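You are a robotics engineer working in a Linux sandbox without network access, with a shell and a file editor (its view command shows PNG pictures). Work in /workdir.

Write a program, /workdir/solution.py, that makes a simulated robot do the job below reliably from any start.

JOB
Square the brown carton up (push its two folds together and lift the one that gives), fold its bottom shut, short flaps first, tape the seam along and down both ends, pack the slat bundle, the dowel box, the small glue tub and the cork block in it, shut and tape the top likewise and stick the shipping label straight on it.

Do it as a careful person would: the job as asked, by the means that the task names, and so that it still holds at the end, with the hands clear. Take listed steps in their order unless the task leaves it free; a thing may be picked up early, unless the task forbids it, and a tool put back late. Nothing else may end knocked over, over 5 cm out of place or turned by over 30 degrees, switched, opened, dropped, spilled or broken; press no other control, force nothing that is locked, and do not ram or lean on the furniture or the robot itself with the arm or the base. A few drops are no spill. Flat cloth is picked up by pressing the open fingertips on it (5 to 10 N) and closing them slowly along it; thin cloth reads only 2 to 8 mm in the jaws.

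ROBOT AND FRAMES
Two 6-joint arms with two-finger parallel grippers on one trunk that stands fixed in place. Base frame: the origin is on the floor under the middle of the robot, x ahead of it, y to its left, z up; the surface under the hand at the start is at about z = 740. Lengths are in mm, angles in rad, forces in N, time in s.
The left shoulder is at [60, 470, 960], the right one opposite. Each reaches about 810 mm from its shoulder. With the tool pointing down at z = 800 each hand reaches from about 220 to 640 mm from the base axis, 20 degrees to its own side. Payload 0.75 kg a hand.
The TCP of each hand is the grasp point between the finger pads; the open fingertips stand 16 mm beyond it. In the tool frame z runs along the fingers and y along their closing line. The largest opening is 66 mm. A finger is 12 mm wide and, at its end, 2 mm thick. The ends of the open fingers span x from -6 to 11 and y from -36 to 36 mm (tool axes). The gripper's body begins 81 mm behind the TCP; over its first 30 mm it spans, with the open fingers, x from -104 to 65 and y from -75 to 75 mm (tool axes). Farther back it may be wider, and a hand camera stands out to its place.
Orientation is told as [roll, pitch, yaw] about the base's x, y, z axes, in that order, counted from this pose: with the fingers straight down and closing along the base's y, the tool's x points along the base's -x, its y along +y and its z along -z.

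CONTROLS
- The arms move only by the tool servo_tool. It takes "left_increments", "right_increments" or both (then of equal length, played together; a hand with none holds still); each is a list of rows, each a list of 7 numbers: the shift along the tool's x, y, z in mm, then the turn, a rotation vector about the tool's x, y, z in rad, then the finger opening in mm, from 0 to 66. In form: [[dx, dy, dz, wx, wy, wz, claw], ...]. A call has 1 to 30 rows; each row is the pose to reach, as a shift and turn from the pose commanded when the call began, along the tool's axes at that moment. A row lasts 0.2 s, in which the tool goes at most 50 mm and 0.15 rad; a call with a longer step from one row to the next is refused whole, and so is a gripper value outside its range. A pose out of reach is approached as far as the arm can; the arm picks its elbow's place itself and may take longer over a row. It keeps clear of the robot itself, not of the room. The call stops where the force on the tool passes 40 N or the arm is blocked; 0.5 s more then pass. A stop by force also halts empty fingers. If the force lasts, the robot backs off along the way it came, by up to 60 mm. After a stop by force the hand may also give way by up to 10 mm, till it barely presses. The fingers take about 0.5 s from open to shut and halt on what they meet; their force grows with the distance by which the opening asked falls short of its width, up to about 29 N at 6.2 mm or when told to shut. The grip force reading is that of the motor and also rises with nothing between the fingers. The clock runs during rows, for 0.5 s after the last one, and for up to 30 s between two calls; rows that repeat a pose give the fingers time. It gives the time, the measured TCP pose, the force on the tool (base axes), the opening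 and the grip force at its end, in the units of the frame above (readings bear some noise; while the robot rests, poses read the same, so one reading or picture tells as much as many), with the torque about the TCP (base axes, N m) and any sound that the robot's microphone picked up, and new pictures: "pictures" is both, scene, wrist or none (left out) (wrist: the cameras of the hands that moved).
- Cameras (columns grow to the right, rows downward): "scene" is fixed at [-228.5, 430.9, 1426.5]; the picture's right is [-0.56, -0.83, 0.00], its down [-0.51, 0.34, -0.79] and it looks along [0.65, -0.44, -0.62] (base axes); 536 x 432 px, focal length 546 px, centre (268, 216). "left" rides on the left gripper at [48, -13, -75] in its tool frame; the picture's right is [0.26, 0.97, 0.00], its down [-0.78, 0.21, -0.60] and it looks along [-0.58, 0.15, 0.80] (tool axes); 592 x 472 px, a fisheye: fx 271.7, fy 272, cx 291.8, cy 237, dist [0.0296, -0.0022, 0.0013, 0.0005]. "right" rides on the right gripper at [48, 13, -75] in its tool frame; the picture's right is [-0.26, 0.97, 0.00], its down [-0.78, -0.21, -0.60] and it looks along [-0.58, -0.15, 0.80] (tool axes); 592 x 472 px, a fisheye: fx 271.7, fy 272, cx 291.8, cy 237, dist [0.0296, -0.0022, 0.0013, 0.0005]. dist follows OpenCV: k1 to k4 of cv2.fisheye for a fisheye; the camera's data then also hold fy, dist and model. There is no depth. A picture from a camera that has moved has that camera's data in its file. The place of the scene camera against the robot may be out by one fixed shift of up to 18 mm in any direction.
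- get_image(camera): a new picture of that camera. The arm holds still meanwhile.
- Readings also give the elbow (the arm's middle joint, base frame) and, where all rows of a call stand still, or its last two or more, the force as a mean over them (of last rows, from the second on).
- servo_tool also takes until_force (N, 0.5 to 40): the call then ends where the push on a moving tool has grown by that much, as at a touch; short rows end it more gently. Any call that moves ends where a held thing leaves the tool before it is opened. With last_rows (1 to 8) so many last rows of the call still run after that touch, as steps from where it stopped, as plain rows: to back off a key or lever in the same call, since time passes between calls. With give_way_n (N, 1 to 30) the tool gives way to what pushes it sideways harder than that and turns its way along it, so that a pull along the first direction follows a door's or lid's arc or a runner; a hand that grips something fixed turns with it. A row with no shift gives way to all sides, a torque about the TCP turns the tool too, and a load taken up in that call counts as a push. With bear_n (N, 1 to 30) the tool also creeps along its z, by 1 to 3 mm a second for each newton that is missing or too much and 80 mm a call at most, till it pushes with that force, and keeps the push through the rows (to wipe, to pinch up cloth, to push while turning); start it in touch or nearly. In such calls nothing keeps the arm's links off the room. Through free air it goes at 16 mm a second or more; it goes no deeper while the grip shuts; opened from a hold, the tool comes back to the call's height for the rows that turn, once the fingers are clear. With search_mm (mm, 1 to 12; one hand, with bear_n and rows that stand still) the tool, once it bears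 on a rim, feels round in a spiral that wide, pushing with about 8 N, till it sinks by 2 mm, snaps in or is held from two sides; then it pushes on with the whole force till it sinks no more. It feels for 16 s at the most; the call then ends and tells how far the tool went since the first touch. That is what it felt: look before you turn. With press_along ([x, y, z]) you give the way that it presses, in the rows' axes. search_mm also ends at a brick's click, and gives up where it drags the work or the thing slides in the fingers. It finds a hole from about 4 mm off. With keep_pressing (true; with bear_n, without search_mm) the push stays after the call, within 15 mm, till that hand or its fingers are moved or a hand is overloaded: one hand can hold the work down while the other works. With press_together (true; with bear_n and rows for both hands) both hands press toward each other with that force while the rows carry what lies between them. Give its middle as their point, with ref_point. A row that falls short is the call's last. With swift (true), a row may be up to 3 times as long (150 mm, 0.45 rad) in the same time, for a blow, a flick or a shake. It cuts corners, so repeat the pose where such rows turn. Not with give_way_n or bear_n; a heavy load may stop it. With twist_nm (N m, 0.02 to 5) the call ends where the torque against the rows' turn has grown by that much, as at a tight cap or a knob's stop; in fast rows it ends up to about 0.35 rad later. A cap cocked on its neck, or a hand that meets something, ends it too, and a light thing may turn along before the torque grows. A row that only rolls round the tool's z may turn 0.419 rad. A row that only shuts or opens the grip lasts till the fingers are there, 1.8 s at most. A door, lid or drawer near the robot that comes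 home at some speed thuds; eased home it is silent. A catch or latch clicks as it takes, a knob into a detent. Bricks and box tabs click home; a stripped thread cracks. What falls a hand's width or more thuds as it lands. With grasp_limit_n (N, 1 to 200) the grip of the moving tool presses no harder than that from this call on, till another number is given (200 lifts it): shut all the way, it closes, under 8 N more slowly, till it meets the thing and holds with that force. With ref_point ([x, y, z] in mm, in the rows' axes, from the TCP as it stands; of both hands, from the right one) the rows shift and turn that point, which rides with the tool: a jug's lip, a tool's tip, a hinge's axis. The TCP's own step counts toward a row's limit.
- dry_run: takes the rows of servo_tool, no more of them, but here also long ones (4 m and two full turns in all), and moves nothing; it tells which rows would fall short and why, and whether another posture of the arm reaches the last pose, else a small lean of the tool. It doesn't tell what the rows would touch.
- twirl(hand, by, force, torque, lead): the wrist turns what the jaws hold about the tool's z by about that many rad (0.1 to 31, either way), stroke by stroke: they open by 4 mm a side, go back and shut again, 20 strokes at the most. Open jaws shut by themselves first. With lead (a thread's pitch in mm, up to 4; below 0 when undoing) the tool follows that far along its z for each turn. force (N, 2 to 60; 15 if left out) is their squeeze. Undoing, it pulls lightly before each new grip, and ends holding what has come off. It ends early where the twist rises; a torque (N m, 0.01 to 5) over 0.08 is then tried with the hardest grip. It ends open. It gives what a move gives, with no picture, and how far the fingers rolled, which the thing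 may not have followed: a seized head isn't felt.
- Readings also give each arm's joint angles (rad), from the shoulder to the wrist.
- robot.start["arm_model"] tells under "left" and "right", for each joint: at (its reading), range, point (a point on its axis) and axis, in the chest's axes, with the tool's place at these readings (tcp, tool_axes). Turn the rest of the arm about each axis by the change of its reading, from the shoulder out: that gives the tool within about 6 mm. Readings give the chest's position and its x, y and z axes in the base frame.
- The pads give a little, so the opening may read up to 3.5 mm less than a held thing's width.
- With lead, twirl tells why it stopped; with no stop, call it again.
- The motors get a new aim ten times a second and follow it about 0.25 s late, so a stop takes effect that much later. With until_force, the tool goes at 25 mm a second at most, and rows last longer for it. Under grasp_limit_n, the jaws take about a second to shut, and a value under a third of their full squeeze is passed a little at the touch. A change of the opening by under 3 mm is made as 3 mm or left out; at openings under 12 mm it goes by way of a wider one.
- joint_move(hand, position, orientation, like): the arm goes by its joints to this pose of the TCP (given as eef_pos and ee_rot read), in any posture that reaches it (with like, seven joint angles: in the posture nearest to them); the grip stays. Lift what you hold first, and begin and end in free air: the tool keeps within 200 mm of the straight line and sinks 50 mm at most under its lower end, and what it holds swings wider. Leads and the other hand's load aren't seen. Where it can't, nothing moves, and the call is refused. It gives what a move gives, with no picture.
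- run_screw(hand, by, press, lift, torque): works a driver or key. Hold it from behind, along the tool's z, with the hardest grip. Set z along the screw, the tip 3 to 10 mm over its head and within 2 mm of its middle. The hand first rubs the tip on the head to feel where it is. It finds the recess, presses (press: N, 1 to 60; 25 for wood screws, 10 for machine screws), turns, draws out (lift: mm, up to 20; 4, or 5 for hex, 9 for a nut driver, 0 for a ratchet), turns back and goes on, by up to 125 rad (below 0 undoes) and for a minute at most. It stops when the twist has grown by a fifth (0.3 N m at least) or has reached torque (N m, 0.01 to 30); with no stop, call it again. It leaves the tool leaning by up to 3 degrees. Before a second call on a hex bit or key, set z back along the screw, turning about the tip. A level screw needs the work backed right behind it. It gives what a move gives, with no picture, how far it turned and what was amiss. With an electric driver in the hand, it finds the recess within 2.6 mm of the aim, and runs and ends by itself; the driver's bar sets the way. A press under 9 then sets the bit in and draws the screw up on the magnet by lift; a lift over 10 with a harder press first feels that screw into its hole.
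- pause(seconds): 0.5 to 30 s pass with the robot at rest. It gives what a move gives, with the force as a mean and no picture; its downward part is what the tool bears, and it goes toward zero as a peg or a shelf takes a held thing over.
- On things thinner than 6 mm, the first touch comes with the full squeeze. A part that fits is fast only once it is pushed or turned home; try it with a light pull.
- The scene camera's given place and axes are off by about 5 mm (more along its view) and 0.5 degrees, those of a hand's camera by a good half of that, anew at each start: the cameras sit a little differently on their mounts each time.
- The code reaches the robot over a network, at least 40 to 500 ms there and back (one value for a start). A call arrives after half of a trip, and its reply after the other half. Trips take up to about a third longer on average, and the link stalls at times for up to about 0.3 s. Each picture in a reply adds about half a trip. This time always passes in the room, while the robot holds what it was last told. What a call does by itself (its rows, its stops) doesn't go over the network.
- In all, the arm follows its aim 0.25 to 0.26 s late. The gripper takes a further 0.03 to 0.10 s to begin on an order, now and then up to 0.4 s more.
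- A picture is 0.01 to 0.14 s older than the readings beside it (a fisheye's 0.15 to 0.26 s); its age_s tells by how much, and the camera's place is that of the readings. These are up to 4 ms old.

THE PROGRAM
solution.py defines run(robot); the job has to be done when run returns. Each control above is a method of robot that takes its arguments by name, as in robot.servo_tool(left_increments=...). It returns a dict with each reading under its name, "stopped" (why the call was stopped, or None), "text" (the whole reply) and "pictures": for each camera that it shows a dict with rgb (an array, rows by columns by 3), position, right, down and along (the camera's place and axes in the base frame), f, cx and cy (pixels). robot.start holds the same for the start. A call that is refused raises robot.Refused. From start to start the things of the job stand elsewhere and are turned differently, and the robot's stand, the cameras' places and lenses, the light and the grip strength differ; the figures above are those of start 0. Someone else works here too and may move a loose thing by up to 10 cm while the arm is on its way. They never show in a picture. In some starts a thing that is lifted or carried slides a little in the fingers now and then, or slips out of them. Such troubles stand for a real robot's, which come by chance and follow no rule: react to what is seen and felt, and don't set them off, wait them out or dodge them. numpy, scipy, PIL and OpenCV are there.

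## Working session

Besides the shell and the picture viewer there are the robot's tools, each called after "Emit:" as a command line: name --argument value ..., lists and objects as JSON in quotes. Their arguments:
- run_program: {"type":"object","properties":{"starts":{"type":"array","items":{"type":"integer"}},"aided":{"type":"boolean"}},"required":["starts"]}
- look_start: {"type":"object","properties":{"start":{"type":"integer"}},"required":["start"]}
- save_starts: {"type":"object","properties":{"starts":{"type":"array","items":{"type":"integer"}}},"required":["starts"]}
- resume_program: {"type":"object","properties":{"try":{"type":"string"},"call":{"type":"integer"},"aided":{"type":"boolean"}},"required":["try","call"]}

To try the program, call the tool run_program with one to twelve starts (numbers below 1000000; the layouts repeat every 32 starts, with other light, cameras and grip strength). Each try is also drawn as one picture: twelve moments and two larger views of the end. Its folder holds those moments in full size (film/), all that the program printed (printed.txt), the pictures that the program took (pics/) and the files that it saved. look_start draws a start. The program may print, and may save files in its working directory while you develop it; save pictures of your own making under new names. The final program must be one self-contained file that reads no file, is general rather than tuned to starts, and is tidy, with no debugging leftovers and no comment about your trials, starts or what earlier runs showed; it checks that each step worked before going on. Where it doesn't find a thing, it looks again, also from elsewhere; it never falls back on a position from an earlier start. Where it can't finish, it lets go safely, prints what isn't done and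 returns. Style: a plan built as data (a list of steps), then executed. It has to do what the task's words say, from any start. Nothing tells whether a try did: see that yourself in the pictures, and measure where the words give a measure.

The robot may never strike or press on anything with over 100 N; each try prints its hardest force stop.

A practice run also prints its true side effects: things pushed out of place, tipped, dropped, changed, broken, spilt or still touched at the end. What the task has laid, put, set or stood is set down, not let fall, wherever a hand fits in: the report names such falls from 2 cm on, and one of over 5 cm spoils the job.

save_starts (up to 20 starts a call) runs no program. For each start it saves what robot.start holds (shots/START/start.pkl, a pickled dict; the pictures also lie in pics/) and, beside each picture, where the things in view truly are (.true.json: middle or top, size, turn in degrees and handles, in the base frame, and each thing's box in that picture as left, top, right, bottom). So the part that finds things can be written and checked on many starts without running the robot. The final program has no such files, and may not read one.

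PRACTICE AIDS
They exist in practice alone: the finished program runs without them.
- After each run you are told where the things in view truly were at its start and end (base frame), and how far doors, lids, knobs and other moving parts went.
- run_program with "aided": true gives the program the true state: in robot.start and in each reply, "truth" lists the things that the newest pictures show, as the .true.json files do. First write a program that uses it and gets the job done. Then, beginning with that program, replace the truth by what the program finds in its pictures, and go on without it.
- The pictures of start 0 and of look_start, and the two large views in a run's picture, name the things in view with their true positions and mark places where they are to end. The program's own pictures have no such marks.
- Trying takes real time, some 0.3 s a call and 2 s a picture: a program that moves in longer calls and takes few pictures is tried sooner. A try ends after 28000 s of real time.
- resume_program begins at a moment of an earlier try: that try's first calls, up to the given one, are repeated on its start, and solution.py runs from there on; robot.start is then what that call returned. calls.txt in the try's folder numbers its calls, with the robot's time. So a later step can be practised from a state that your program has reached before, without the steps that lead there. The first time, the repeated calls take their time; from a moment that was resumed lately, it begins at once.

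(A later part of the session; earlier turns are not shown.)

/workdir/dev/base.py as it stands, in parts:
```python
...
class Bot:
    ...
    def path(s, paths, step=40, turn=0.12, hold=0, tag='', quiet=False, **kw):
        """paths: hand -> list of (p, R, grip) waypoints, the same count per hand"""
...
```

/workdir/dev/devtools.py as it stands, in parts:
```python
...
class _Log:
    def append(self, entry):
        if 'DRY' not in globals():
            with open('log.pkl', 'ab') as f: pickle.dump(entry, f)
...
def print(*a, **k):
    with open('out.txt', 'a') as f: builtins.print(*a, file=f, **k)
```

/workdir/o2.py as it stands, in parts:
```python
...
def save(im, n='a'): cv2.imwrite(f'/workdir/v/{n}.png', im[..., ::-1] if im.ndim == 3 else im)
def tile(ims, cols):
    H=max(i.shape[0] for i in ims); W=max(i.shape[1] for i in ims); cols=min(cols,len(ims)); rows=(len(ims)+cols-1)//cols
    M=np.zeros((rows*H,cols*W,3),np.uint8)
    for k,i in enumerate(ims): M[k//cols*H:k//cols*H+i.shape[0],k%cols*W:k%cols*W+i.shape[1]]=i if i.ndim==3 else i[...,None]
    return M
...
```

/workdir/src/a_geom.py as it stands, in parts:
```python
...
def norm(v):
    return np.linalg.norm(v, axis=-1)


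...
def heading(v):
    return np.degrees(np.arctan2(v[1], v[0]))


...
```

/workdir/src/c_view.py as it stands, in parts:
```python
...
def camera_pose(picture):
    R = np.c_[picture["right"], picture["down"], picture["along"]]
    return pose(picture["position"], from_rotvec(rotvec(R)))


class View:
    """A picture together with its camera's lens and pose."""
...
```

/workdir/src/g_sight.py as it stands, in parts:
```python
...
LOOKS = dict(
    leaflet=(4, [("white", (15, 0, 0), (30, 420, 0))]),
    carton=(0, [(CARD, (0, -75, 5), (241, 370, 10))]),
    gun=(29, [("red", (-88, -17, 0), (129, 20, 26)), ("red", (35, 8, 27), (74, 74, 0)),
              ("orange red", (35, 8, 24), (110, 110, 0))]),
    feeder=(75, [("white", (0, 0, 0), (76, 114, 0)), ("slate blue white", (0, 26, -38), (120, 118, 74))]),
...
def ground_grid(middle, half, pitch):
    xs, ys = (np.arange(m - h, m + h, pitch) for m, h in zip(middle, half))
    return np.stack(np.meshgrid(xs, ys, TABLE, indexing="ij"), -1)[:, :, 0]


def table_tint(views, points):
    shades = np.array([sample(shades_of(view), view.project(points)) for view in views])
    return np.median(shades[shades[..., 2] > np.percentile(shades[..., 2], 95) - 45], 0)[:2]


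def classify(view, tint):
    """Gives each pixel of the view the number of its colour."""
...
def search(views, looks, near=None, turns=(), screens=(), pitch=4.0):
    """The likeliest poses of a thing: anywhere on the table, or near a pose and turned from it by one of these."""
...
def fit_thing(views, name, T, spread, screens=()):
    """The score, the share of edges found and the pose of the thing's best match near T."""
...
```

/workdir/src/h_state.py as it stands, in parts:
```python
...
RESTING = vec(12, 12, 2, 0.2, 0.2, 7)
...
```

```bash
cd /workdir; ls runs/110_start259 | head; ls runs/110_start259/pics | tail -3; cat runs/110_start259/printed.txt; wc -l runs/110_start259/calls.txt; sed -n 1,5p runs/110_start259/calls.txt | cut -c1-200; cat pv.py
```

```text
calls.txt
film
film.png
pics
printed.txt
solution.py
772_scene.png
773_right.json
773_right.png
Trying to shut and tape the bottom: stopped in row 28 (right hand): the held thing left the tool; the commanded pose is now the measured one.
Trying to shut and tape the top: the hands cannot get there.
Trying to shut and tape the top: the hands cannot get there.
Trying to shut and tape the top: the hands cannot get there.
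Trying to shut and tape the top: the hands cannot get there.
Not done: shut and tape the top; stick the label on; press the label on; tidy up
755 runs/110_start259/calls.txt
1 1.0 s joint_move
2 3.1 s joint_move
3 6.7 s servo_tool
4 6.8 s get_image
5 6.9 s get_image
"""pv.py RUN START CALLS [cols scale]: tiles the program's own pictures (a-b ranges, optional :camera)"""
import sys, glob, cv2, numpy as np, os
run, s = int(sys.argv[1]), sys.argv[2]; d = f'/workdir/runs/{run:03d}_start{s}/pics'
fs = sorted(glob.glob(d + '/*.png')); sel = []
for spec in sys.argv[3].split(','):
    r, _, cam = spec.partition(':'); a, _, b = r.partition('-'); a = int(a); b = int(b or a)
    sel += [f for f in fs if a <= int(os.path.basename(f).split('_')[0]) <= b and os.path.basename(f).split('_')[1].startswith(cam)]
cols = int(sys.argv[4]) if len(sys.argv) > 4 else 4; sc = float(sys.argv[5]) if len(sys.argv) > 5 else .5
W, H = int(592 * sc), int(472 * sc); M = np.zeros((H * ((len(sel) + cols - 1) // cols), W * cols, 3), np.uint8)
for k, f in enumerate(sel):
    im = cv2.resize(cv2.imread(f), None, fx=sc, fy=sc, interpolation=cv2.INTER_AREA)[:H, :W]
    cv2.putText(im, os.path.basename(f)[:-4], (3, 14), 0, .5, (0, 255, 255), 1); M[k // cols * H:k // cols * H + im.shape[0], k % cols * W:k % cols * W + im.shape[1]] = im
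if os.path.exists('/workdir/v/a.png'): os.remove('/workdir/v/a.png')
cv2.imwrite('/workdir/v/a.png', M); print(len(sel))
```

View /workdir/runs/110_start259/film.png

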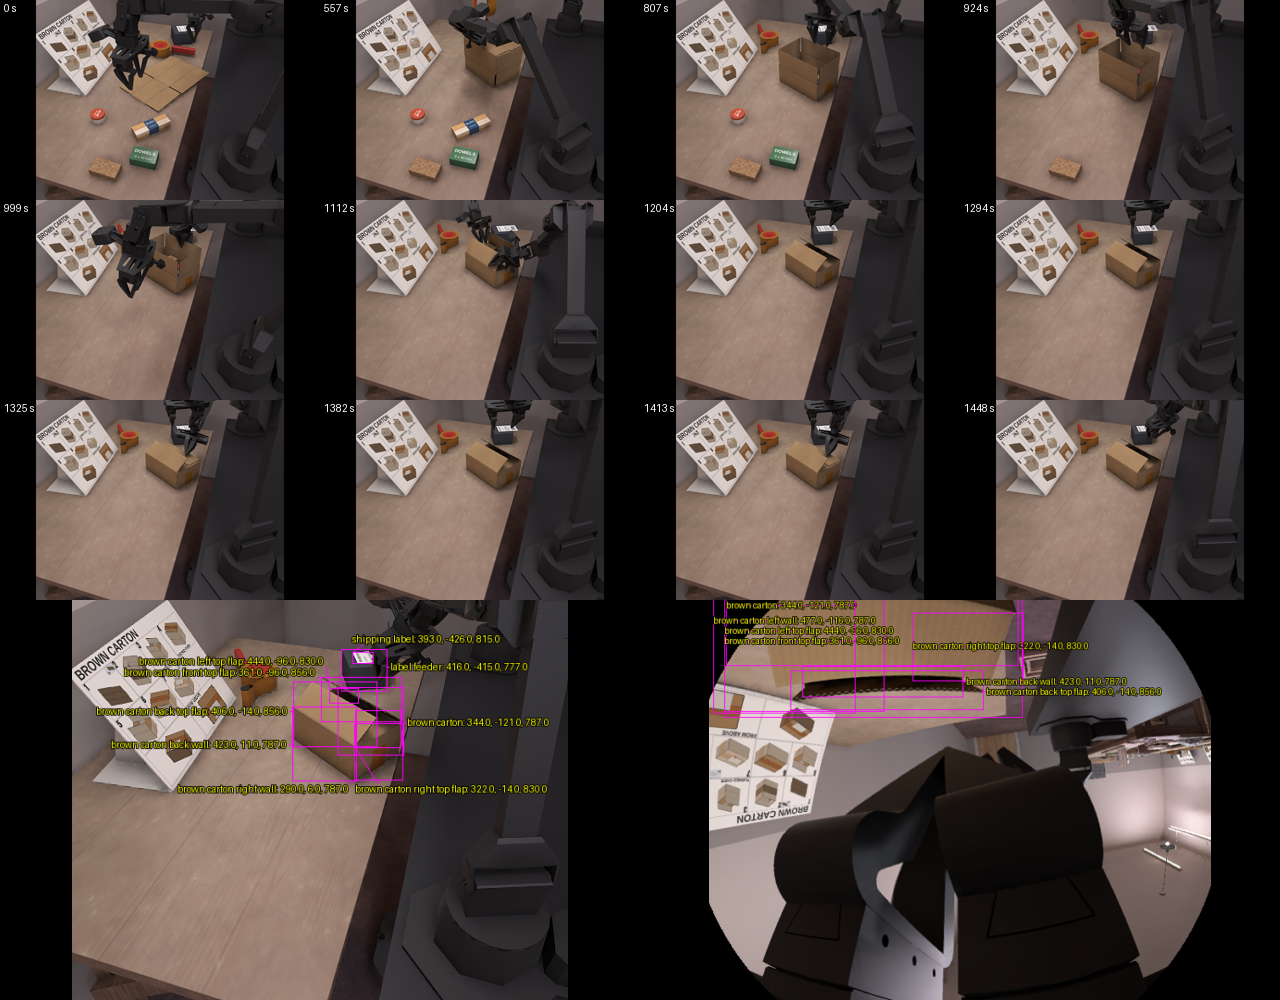

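```bash
cd /workdir && sed -n '225,330p' runs/110_start259/calls.txt | grep -v get_image | awk '{printf "%s:%s%s ", $1, $2, ($4=="servo_tool"?"":$4)} END {print ""}' | cut -c1-1500; grep -n "stop\|left the" runs/110_start259/calls.txt | head; ls runs/110_start259/pics | grep scene.png | tr '\n' ' ' | sed 's/_scene.png//g'; grep -h "gun" runs/110_start259/pics/77*.json | head -3
```

```text
226:496.0 227:500.6 228:503.1 229:506.5 230:507.5 231:511.5 237:514.0 238:519.8 239:522.6 240:526.7 246:529.2 247:535.2 248:538.2 249:541.0 250:542.0 251:545.3 252:547.7 253:548.7 257:552.4 258:553.8 259:554.8 260:555.8 266:558.2 267:564.8 268:567.4 269:570.2 270:576.8 271:577.5 272:582.7 278:585.4 279:589.6 280:592.0 281:594.4 282:598.3 283:600.3 284:606.9 285:608.9 286:611.6 287:613.5 288:620.1 289:620.9joint_move 290:622.7 291:623.5joint_move 292:624.3 293:626.0 294:628.8 295:630.0 296:631.8 297:633.9 298:640.4 299:644.6 300:648.4 301:649.6 302:650.4 303:653.2 304:654.0 311:677.5 312:678.3 313:684.5 314:685.3 318:687.0 319:687.8 320:688.6 321:689.4 328:695.6 329:700.2 330:702.1 
000 055 056 063 067 081 089 101 113 125 128 140 146 153 165 172 177 183 195 200 206 212 215 222 227 230 243 246 254 257 263 266 276 283 286 295 298 329 332 339 346 349 361 371 377 379 383 388 398 402 408 411 413 419 423 434 438 448 451 453 460 464 467 473 477 490 494 501 504 506 512 516 526 530 536 542 548 555 566 572 577 583 587 592 598 607 615 622 628 631 650 653 660 665 671 677 680 699 702 707 712 718 724 727 744 747 752 757 763 769 772 
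```

```bash
cd /workdir && ./py pv.py 110 259 '206:scene,215:scene,222:scene,227:scene,230:scene,243:scene,295:scene,298:scene,329:scene,332:scene,346:scene,628-680:scene,699-712:scene' 5 .42
```

```text
24
```

View /workdir/v/a.png

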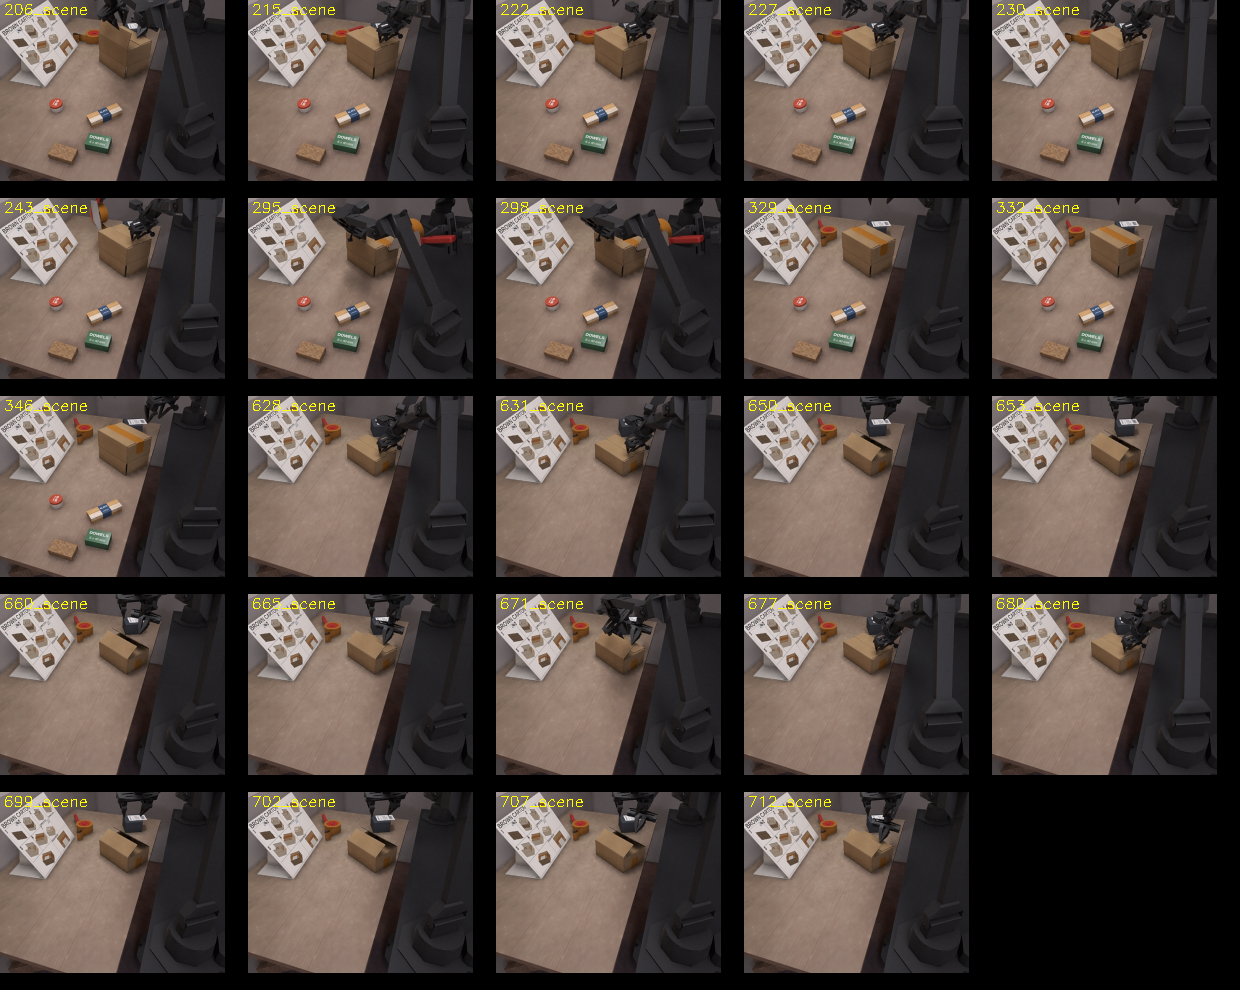

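```bash
cd /workdir && cat > st5.py <<'EOF'
from o2 import *
d = '/workdir/runs/110_start259/pics/'
def load(n):
    f = glob.glob(d + f'{n:03d}_*.png')[0]; j = json.load(open(f[:-3] + 'json')) if os.path.exists(f[:-3] + 'json') else json.load(open(d + '000_scene.json'))
    j['rgb'] = cv2.imread(f)[..., ::-1]; v = View(j, camera_pose(j)); v.robot_balls = np.array([(0, 0, 0, 1.)]); return v
print(json.load(open(d + '000_scene.json')).keys())
vs = [load(n) for n in (332, 334, 631, 632, 650, 652)]
save(tile([v.rgb for v in vs], 3))
v = vs[4]; grid = ground_grid((480, 250), (100, 100), 10).reshape(-1, 3); classify(v, table_tint([v], grid))
for T in search([v], LOOKS['gun'], None):
    s, sh, G = fit_thing([v], 'gun', T, RESTING); print(round(s), round(sh, 2), G[:3, 3].round(), round(heading(G[:, 0])))
EOF
./py st5.py
```

```text
dict_keys(['position', 'right', 'down', 'along', 'f', 'cx', 'cy', 'age_s'])
50 0.62 [ 756. -340.  769.] 126
14 0.4 [ 758. -296.  769.] -157
15 0.4 [ 694. -311.  769.] -23
```

View /workdir/v/a.png

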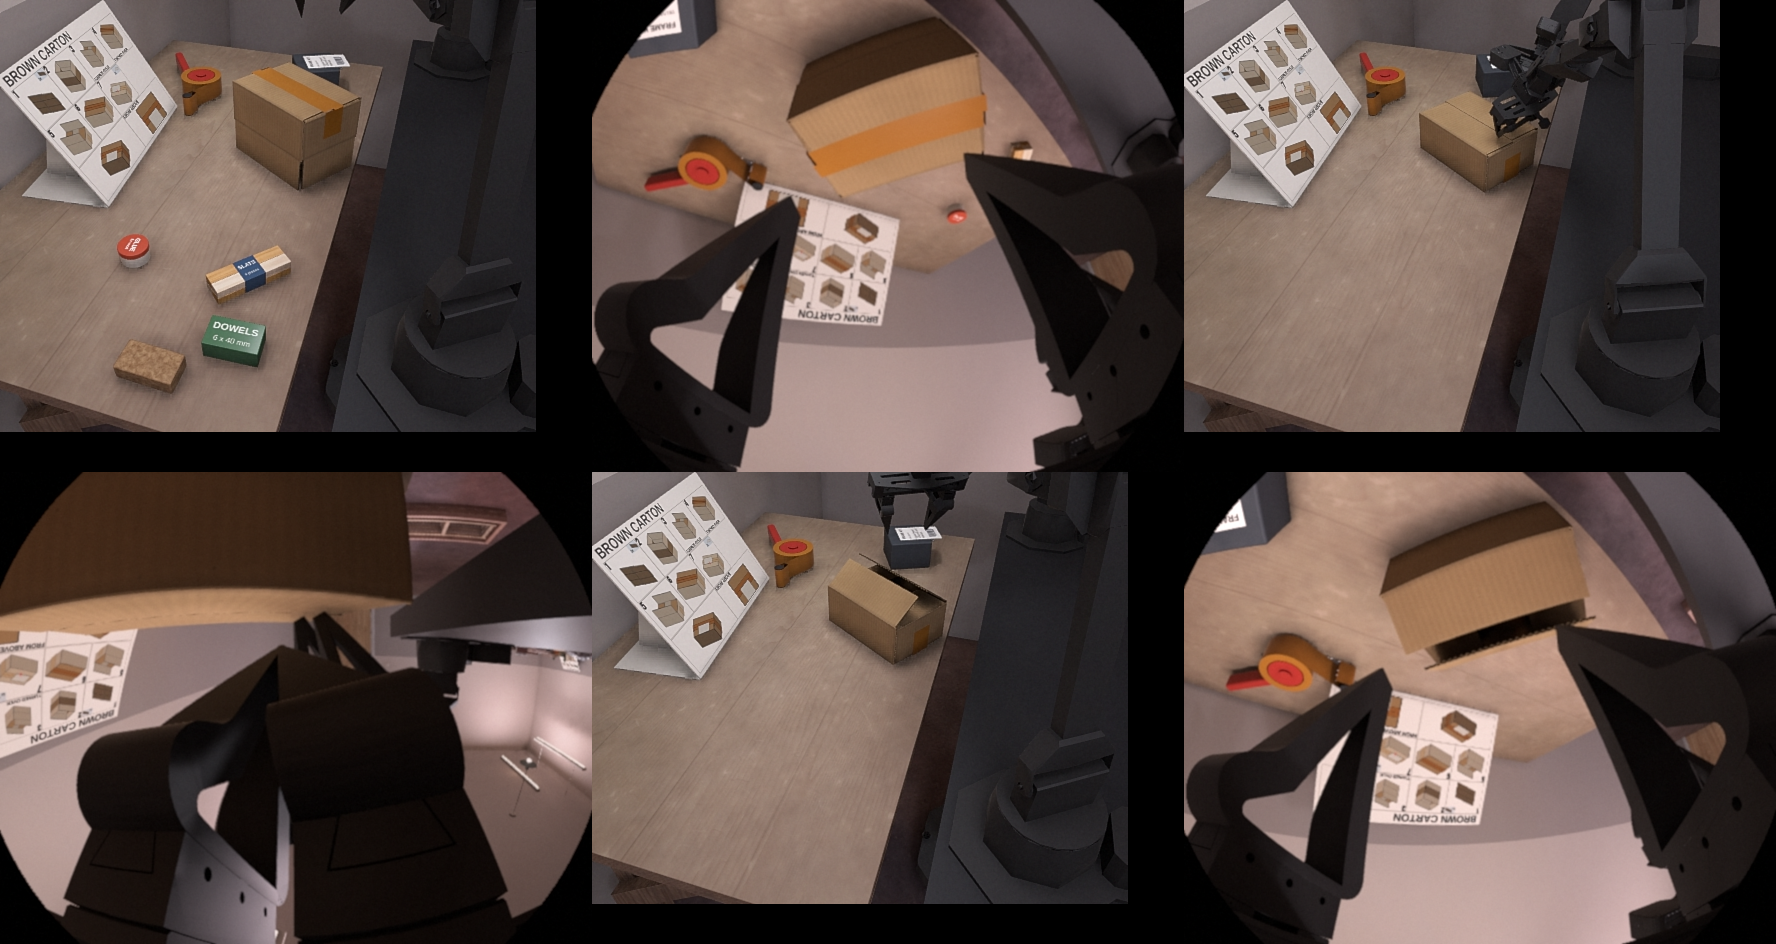

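```bash
cd /workdir && cat > vt.py <<'EOF'
"""vt.py RUN STARTS: the pictures of the tape checks (bottom, top) and of the last packing check"""
import sys, glob, json, os, cv2, numpy as np
run = int(sys.argv[1]); rows = []
for s in eval(sys.argv[2]):
    d = f'/workdir/runs/{run:03d}_start{s}/pics/'; ns = sorted(int(os.path.basename(f)[:-10]) for f in glob.glob(d + '*_scene.png')); hits = []
    for n in ns:
        try: L, R = (json.load(open(f'{d}{n + k:03d}_{c}.json')) for k, c in ((1, 'left'), (2, 'right')))
        except Exception: continue
        a, b = np.array(L['position']), np.array(R['position']); w = (b - a) / np.linalg.norm(b - a)
        if 430 < np.linalg.norm(a - b) < 640 and abs(a[2] - b[2]) < 90 and np.dot(L['along'], w) > .2 and np.dot(R['along'], w) < -.2 and max(L['along'][2], R['along'][2]) < -.45 and abs(np.degrees(np.arctan2(w[1], w[0])) + 35) < 25: hits.append((n, (a[2] + b[2]) / 2))
    mid = ns[-1] * .62; bot = [n for n, z in hits if n < mid and n > 200]; top = [n for n, z in hits if n > mid]
    ims = []
    for group in (bot, top):
        for k, c in ((1, 'left'), (2, 'right')):
            im = cv2.imread(f'{d}{group[-1] + k:03d}_{c}.png')[20:300, 120:480] if group else np.zeros((280, 360, 3), np.uint8)
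            im = cv2.resize(im, (198, 154), interpolation=cv2.INTER_AREA); cv2.putText(im, f'{s} {group[-1] if group else ""}', (3, 12), 0, .4, (0, 255, 255), 1); ims.append(im)
    rows.append(np.hstack(ims)); print(s, bot, top)
if len(rows) % 2: rows.append(rows[0] * 0)
cv2.imwrite('/workdir/v/a.png', np.vstack([np.hstack(rows[i:i + 2]) for i in range(0, len(rows), 2)]))
EOF
./py vt.py 110 'range(248, 259)'
```

```text
248 [321, 324] [710]
249 [285, 288] [673]
250 [379, 382] [753]
251 [312, 315] [728]
252 [321, 324] [709]
253 [360, 363] [711]
254 [] [761]
255 [325, 328] [683]
256 [298, 301] [671]
257 [448, 451] [846]
258 [359, 362] [746]
```

View /workdir/v/a.png

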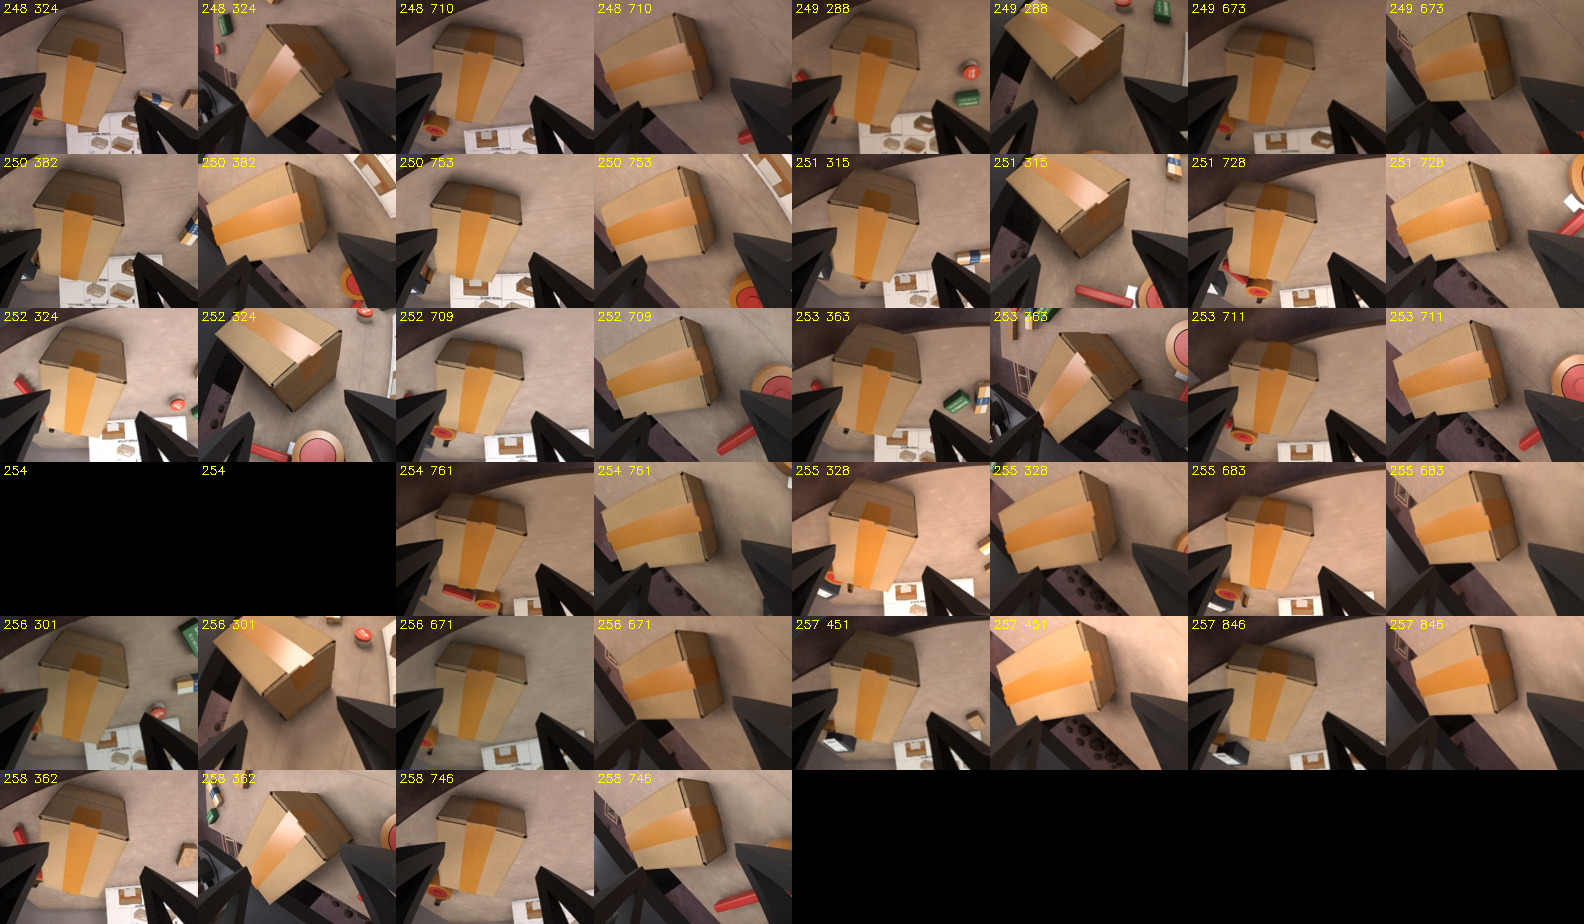

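```bash
cd /workdir && for f in runs/09[3-9]_start*/out.txt runs/10[0-9]_start*/out.txt; do awk -v F="${f:5:14}" '/grip gun/{g=1; last=prev} /L#.* gun/{prev=$5","$6" "$8} /CK /{st=$3} /! .*right hand\): the held thing/{if(g){s=1; row=$6; after=st}} s&&/L#.* gun/&&$4>0.3{print F, "after", after, "row", row, "from", last, "to", $5","$6, $8; s=0} /  down /{g=0}' $f; done | column -t | cut -c1-130
```

```text
bash: column: command not found
```

```bash
cd /workdir && for f in runs/09[3-9]_start*/out.txt runs/10[0-9]_start*/out.txt; do awk -v F="${f:5:14}" '/grip gun/{g=1; last=prev} /L#.* gun/{prev=$5","$6" "$8} /CK /{st=$3} /! .*right hand\): the held thing/{if(g){s=1; row=$6; after=st}} s&&/L#.* gun/&&$4>0.3{print F, "after", after, "row", row, "from", last, "to", $5","$6, $8; s=0} /  down /{g=0}' $f; done | cut -c1-130; ls -d runs/09[3-9]_start* runs/10[0-9]_start* | wc -l
```

```text
093_start49/ou after fold_back_flap row 8 from 654,-293 y45 to 652,-312 y45
093_start55/ou after fold_back_flap row 10 from 502,-265 y0 to 484,-276 y-1
093_start59/ou after survey row 12 from 504,-166 y5 to 467,-201 y17
094_start67/ou after survey row 6 from 462,-230 y0 to 458,-233 y3
094_start85/ou after fold_back_flap row 5 from 572,-373 y11 to 561,-366 y26
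094_start85/ou after park row 8 from 563,-362 y27 to 558,-382 y25
095_start116/o after survey row 6 from 438,-281 y-2 to 434,-281 y-1
095_start116/o after fold_back_flap row 5 from 582,-368 y45 to 580,-371 y47
095_start99/ou after fold_back_flap row 7 from 628,-314 y55 to 629,-321 y56
098_start146/o after survey row 8 from 545,-152 y2 to 531,-166 y-0
100_start178/o after fold_back_flap row 7 from 681,-264 y-29 to 673,-264 y-21
107_start205/o after park row 11 from 631,-262 y2 to 615,-284 y15
108_start227/o after survey row 8 from 463,-229 y0 to 448,-243 y0
109_start238/o after fold_back_flap row 9 from 539,-274 y4 to 527,-287 y6
109_start238/o after park row 4 from 532,-254 y5 to 488,-298 y23
109_start241/o after fold_back_flap row 12 from 656,-286 y46 to 644,-314 y52
132
```

```bash
cd /workdir && cmp solution.py bak/final_110.py && echo same && wc -l solution.py && ls runs 2>/dev/null | tail -3; ls; cat vt.py; cat pv.py
```

```text
same
2554 solution.py
110_start257
110_start258
110_start259
__pycache__
bak
cal1.py
cal2.py
cal3.py
cal4.py
cal5.py
cols.py
ct.py
da.sh
dc.sh
design.py
design2.py
design3.py
dev
dry.py
dryall.py
extra.json
f.py
fin.sh
g.py
gd.py
gt.py
id1.py
mc.sh
mk.sh
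mont.py
mv.py
o.sh
o2.py
ob.pkl
off.py
ortho.py
out.sh
pe.py
pe2.py
pe3.py
pics
pl.py
plane.py
pt1.py
pt2.py
pt2d.py
pt3.py
pt4.py
pt4d.py
pt4s.py
pt5.py
pt6.py
pv.py
py
rp.py
runs
shots
sm.sh
solution.py
src
st1.py
st2.py
st3.py
st4.py
st5.py
start0
sub.py
surveys.pkl
surveys.py
t1.py
t2.py
t3.py
t4.py
tipfit.py
v
vt.py
"""vt.py RUN STARTS: the pictures of the tape checks (bottom, top) and of the last packing check"""
import sys, glob, json, os, cv2, numpy as np
run = int(sys.argv[1]); rows = []
for s in eval(sys.argv[2]):
    d = f'/workdir/runs/{run:03d}_start{s}/pics/'; ns = sorted(int(os.path.basename(f)[:-10]) for f in glob.glob(d + '*_scene.png')); hits = []
    for n in ns:
        try: L, R = (json.load(open(f'{d}{n + k:03d}_{c}.json')) for k, c in ((1, 'left'), (2, 'right')))
        except Exception: continue
        a, b = np.array(L['position']), np.array(R['position']); w = (b - a) / np.linalg.norm(b - a)
        if 430 < np.linalg.norm(a - b) < 640 and abs(a[2] - b[2]) < 90 and np.dot(L['along'], w) > .2 and np.dot(R['along'], w) < -.2 and max(L['along'][2], R['along'][2]) < -.45 and abs(np.degrees(np.arctan2(w[1], w[0])) + 35) < 25: hits.append((n, (a[2] + b[2]) / 2))
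    mid = ns[-1] * .62; bot = [n for n, z in hits if n < mid and n > 200]; top = [n for n, z in hits if n > mid]
    ims = []
    for group in (bot, top):
        for k, c in ((1, 'left'), (2, 'right')):
            im = cv2.imread(f'{d}{group[-1] + k:03d}_{c}.png')[20:300, 120:480] if group else np.zeros((280, 360, 3), np.uint8)
            im = cv2.resize(im, (198, 154), interpolation=cv2.INTER_AREA); cv2.putText(im, f'{s} {group[-1] if group else ""}', (3, 12), 0, .4, (0, 255, 255), 1); ims.append(im)
    rows.append(np.hstack(ims)); print(s, bot, top)
if len(rows) % 2: rows.append(rows[0] * 0)
cv2.imwrite('/workdir/v/a.png', np.vstack([np.hstack(rows[i:i + 2]) for i in range(0, len(rows), 2)]))
"""pv.py RUN START CALLS [cols scale]: tiles the program's own pictures (a-b ranges, optional :camera)"""
import sys, glob, cv2, numpy as np, os
run, s = int(sys.argv[1]), sys.argv[2]; d = f'/workdir/runs/{run:03d}_start{s}/pics'
fs = sorted(glob.glob(d + '/*.png')); sel = []
for spec in sys.argv[3].split(','):
    r, _, cam = spec.partition(':'); a, _, b = r.partition('-'); a = int(a); b = int(b or a)
    sel += [f for f in fs if a <= int(os.path.basename(f).split('_')[0]) <= b and os.path.basename(f).split('_')[1].startswith(cam)]
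cols = int(sys.argv[4]) if len(sys.argv) > 4 else 4; sc = float(sys.argv[5]) if len(sys.argv) > 5 else .5
W, H = int(592 * sc), int(472 * sc); M = np.zeros((H * ((len(sel) + cols - 1) // cols), W * cols, 3), np.uint8)
for k, f in enumerate(sel):
    im = cv2.resize(cv2.imread(f), None, fx=sc, fy=sc, interpolation=cv2.INTER_AREA)[:H, :W]
    cv2.putText(im, os.path.basename(f)[:-4], (3, 14), 0, .5, (0, 255, 255), 1); M[k // cols * H:k // cols * H + im.shape[0], k % cols * W:k % cols * W + im.shape[1]] = im
if os.path.exists('/workdir/v/a.png'): os.remove('/workdir/v/a.png')
cv2.imwrite('/workdir/v/a.png', M); print(len(sel))
```

```bash
cd /workdir && cat runs/110_start254/printed.txt | head -30; ls runs/110_start254 runs/110_start254/film; ls runs/110_start254/pics/*.png | wc -l; grep -n "def check_packed\|def packed\|def check_\|def shut_top\|def pack" src/*.py
```

```text
runs/110_start254:
calls.txt
film
film.png
pics
printed.txt
solution.py

runs/110_start254/film:
00_0s.png
01_840s.png
02_1014s.png
03_1114s.png
04_1281s.png
05_1345s.png
06_1420s.png
07_1530s.png
08_1645s.png
09_1668s.png
10_1690s.png
11_1740s.png
344
src/i_steps.py:252:def packing_margin(job, name, T, askew):
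src/i_steps.py:755:def check_tape(job):
src/i_steps.py:790:def pack(job, name):
```

```bash
cd /workdir && cat src/j_main.py
```

```text
# ---------------------------------------------------------------- plan

SHUTTING = [put_back, slide_to_work, spread_long_flaps, fold_short_flaps, tuck_front_flap, fold_front_flap,
            fold_back_flap, tape_seam, put_back, check_tape]
PLAN = [
    ("find the things", [survey]),
    ("square the carton up", [put_back, make_room, swivel, square_up, keep_room, stand_up]),
    ("shut and tape the bottom", SHUTTING),
    ("turn the carton over", [keep_room, park, turn_over, park]),
    ("pack the slat bundle", [partial(pack, name="slat")]),
    ("pack the dowel box", [partial(pack, name="dowel")]),
    ("pack the glue tub", [partial(pack, name="tub")]),
    ("pack the cork block", [partial(pack, name="cork")]),
    ("shut and tape the top", SHUTTING),
    ("stick the label on", [park, take_label, tack_label]),
    ("press the label on", [press_label]),
    ("tidy up", [park, return_gun, park]),
]
TRIES = 4


def let_go_of_all(job):
    """Takes the hands off the work; what they still hold stays in them."""
    robot = job.robot
    for arm in robot.arms:
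        if arm in job.held and arm.width < GRIP_WIDTHS.get(job.held[arm][0], 0) - 10:
            name = job.let_go(arm, 66.0)
            job.things[name] = upright(job.things[name], TABLE + LOOKS[name][0])
    robot.move({arm: [0 * Z] for arm in robot.arms})
    for arm in robot.arms:
        if arm not in job.held:
            if arm.load[0] or arm.opening:
                arm.load = (0.0, 0 * Z)
                robot.go(arm, max(arm.opening, 32.0), hold=2)
            withdraw(robot, arm, 50)
        withdraw(robot, arm, 80, Z)


def start_afresh(job):
    """After a mishap, takes the hands away and finds out how the carton and the other things are now."""
    let_go_of_all(job)
    if job.carton:
        park(job)
        for arm in job.robot.arms:
            watch(job, arm, job.carton.T[:3, 3], 380)
        sprung = [job.carton.folded(*angles) for angles in ((0,), (60,), (87, 14, 16), (85, 12, 52), (88, 52, 52))]
        job.observe(*job.mishaps or [job.carton, *sprung], corner=8, outline=0.5)
        views = job.glance(*job.robot.arms)
        for name in set(job.things) - {"leaflet"}:
            job.spot(name, views)


def succeeds(job, title, steps):
    try:
        for step in steps:
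            step(job)
    except (Failure, ValueError, LookupError, cv2.error) as failure:
        print(f"Trying to {title}: {failure}.")
        return False
    return True


def run(robot):
    job = Job(robot)
    for n, (title, steps) in enumerate(PLAN):
        if not any(succeeds(job, title, [start_afresh] * (attempt > 0) + steps) for attempt in range(TRIES)):
            succeeds(job, "let go", [let_go_of_all, put_back])
            print("Not done:", "; ".join(title for title, _ in PLAN[n:]))
            return
```

```bash
cd /workdir && sed -n 750,880p src/i_steps.py; sed -n '600,606p' runs/110_start254/calls.txt | cut -c1-250
```

```text
        job.bare &= contrast < TAPE_TRACK[:, 2]
        if not job.bare.any():
            break


def check_tape(job):
    look_at_tape(job)
    require(not job.bare.any(), "the tape does not cover the whole seam")


def turn_over(job):
    """Lifts the carton between both hands, rolls it over and sets it on its bottom at the packing place."""
    air, goal = planar(420, 0, -24, TABLE + 220), shift(0, 0, 1) @ at_packing(job).T @ turn(Y, 180)

    def course(T, sense):
        rolls = [air @ turn(Y, sense * angle, -30 * Z) for angle in range(0, 181, 30)]
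        return [blend(shift(0, 0, 40) @ T, air, 0.2), *rolls, shift(0, 0, 50) @ goal, goal]

    if job.carton.flaps[4] < 45 and not clasp(job, course, (1, -1)):
        slide_by_walls(job, at_work(job) @ shift(0, 12, 0))
        clasp(job, course, (1, -1))
    require(job.carton.flaps[4] > 45, "the carton has not turned over")


def seen_inside(job, name):
    """Whether the item is seen in the carton, below its rim, at once or from another side."""
    (height, parts), carton = LOOKS[name], job.carton
    for arm in (None, *job.robot.arms):
        if arm:
            watch(job, arm, carton.T[:3, 3] + 60 * Z, 260)
        views, guesses = job.glance(*job.robot.arms), [job.things[name]]
        for below in (5, 37):
            guesses += search(views, (height + below, parts), carton.T, np.arange(-82.5, 91, 7.5), carton.boxes())
        fits = [fit_thing(views, name, T, STOWED, carton.boxes()) for T in guesses]
        print('  in', name, *[f'{share:.2f}' + '*' * (not carton.holds(T, 36)) for _, share, T in fits])  #dev
        if any(share > 0.42 and carton.holds(T, 36) for _, share, T in fits):
            return True
    return False


def pack(job, name):
    left, offset = job.robot.left, SLOTS[name][3]
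    park(job, job.robot.right)
    if left in job.held or not job.carton.holds(job.things[name], 120):
        if left not in job.held:
            bring_near(job, name)
        pick(job, left, name, lambda T: grasp_paths(name, T, PACK_LEAN, 13, offset), top_hold(name, PACK_LEAN, offset))
        path = approach(job, lambda carton: ({left: [stow_path(carton, name, *SLOTS[name])]}, ()), least=-8)[left]
        set_down(job, left, [path], min(left.width + 14, 66.0))
        peek(job, name)  #dev
    outside = not seen_inside(job, name) and job.spot(name, job.glance(*job.robot.arms), anywhere=True)
    require(not outside, f"the {name} is not in the carton")
    del job.things[name]


def label_places(carton):
    return [carton.T @ planar(0, -34, yaw, HEIGHT / 2 + 2) for yaw in (90, -90)]


def pinch_label(job, T, hold):
    """Lifts the label at this pose by its end; if the fingers also meet the feeder's bar, they go farther out."""
    robot, right = job.robot, job.robot.right
    robot.go(right, label_paths(T, [hold])[0][0], step=10, hold=2)
    robot.settle(right)
    for out in (0, 7, 14, 21):
        path = label_paths(T @ shift(0, -out, 0), [hold])[0]
        robot.go(right, path[1], step=10, hold=2)
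        robot.settle(right)
        robot.go(right, 0.0, hold=5)
        print('  pinch', out, right.width)  #dev
        if right.width < 2:
            job.take(right, "label", inv(hold), path[:0:-1])
            robot.go(right, path[2], step=6, hold=2)
            return
        robot.go(right, path[1], hold=3)
    robot.go(right, path[0], step=10)


def take_label(job):
    """Takes the label off its feeder, whose place is best known from the first look around."""
    right, T = job.robot.right, job.things["feeder"]
    holds = [hold for hold in label_holds()
             if any(margin_of(job, {right: label_paths(place, [hold])}) > 6 for place in label_places(job.carton))]
    for deeper in (0, 5, 5, 10, 10, 0):
        if right in job.held:
            park(job, right)
            dark, seen = colour_misses(job.glance(right), boxes_of("label", T), ["white"], ())
            print('  feeder', dark, seen)  #dev
            if dark[0] >= 0.5 * seen[0]:
                return
            job.let_go(right, 26.0)
        T = T if near(locate(job, right, "feeder"), T) else job.things["feeder"]
        hold = holds[reach(job, {right: label_paths(T, holds)}, without="feeder", enough=10)[right]]
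        if not job.spot("feeder", job.glance(right)) or near(job.things["feeder"], T):
            job.things["feeder"] = T
            pinch_label(job, T @ shift(0, deeper, 0), hold)
    raise Failure("the label does not come off the feeder")


def see_label(job, T):
    """The pose of the label, if it is seen lying level near T."""
    views = job.glance(*job.robot.arms, balls=arm_balls)
    guesses = [T, *search(views, (T[2, 3] - TABLE, LOOKS["label"][1]), T, np.arange(-84, 91, 6), job.boxes())]
    _, share, seen = best(fit_thing(views, "label", guess, STOWED) for guess in guesses if gap(guess, T)[0] < 110)
    print('  label', round(share, 2), I((inv(T) @ seen)[:3, 3]), I(np.degrees(rotvec(inv(T) @ seen))))  #dev
    return upright(seen, T[2, 3]) if share > 0.42 else None


def tack_label(job):
    """Lines the label up just above its place and lays it on; the left hand tacks it down before the right lets go."""
    robot = job.robot
    left, right = robot.arms

    def ways(carton):
        return {right: [[(T, 0.0) for T, _ in path[::-1]] for place in label_places(carton)
                        for path in label_paths(shift(0, 0, 6) @ place, [inv(job.held[right][1])])]}, ()

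    watch(job, left, job.carton.T[:3, 3], 380)
    for last in (False, False, True):
        _, (down, _), (out, _) = approach(job, ways)[right]
        robot.go(right, shift(0, 0, 25) @ down, step=10, hold=2)
        robot.settle(right)
        meant = right.aim @ job.held[right][1]
        seen = see_label(job, meant)
        if last or seen is None or near(seen, meant, 22, 12):
            break
        job.hold(right, "label", inv(right.aim) @ seen)
    robot.go(right, down, step=5, hold=2)
    right.cargo = right.cargo[:0]
    tacks = [press_paths(shift(0, 0, -31) @ meant, [spot]) for spot in ((0, 25), (16, 38), (-16, 38))]
    tack = enter(job, left, sum(tacks, []))
600 1229.0 s get_image
601 1237.2 s servo_tool
602 1238.1 s joint_move
603 1239.0 s joint_move
604 1241.7 s servo_tool
605 1243.5 s servo_tool
606 1243.7 s get_image
```

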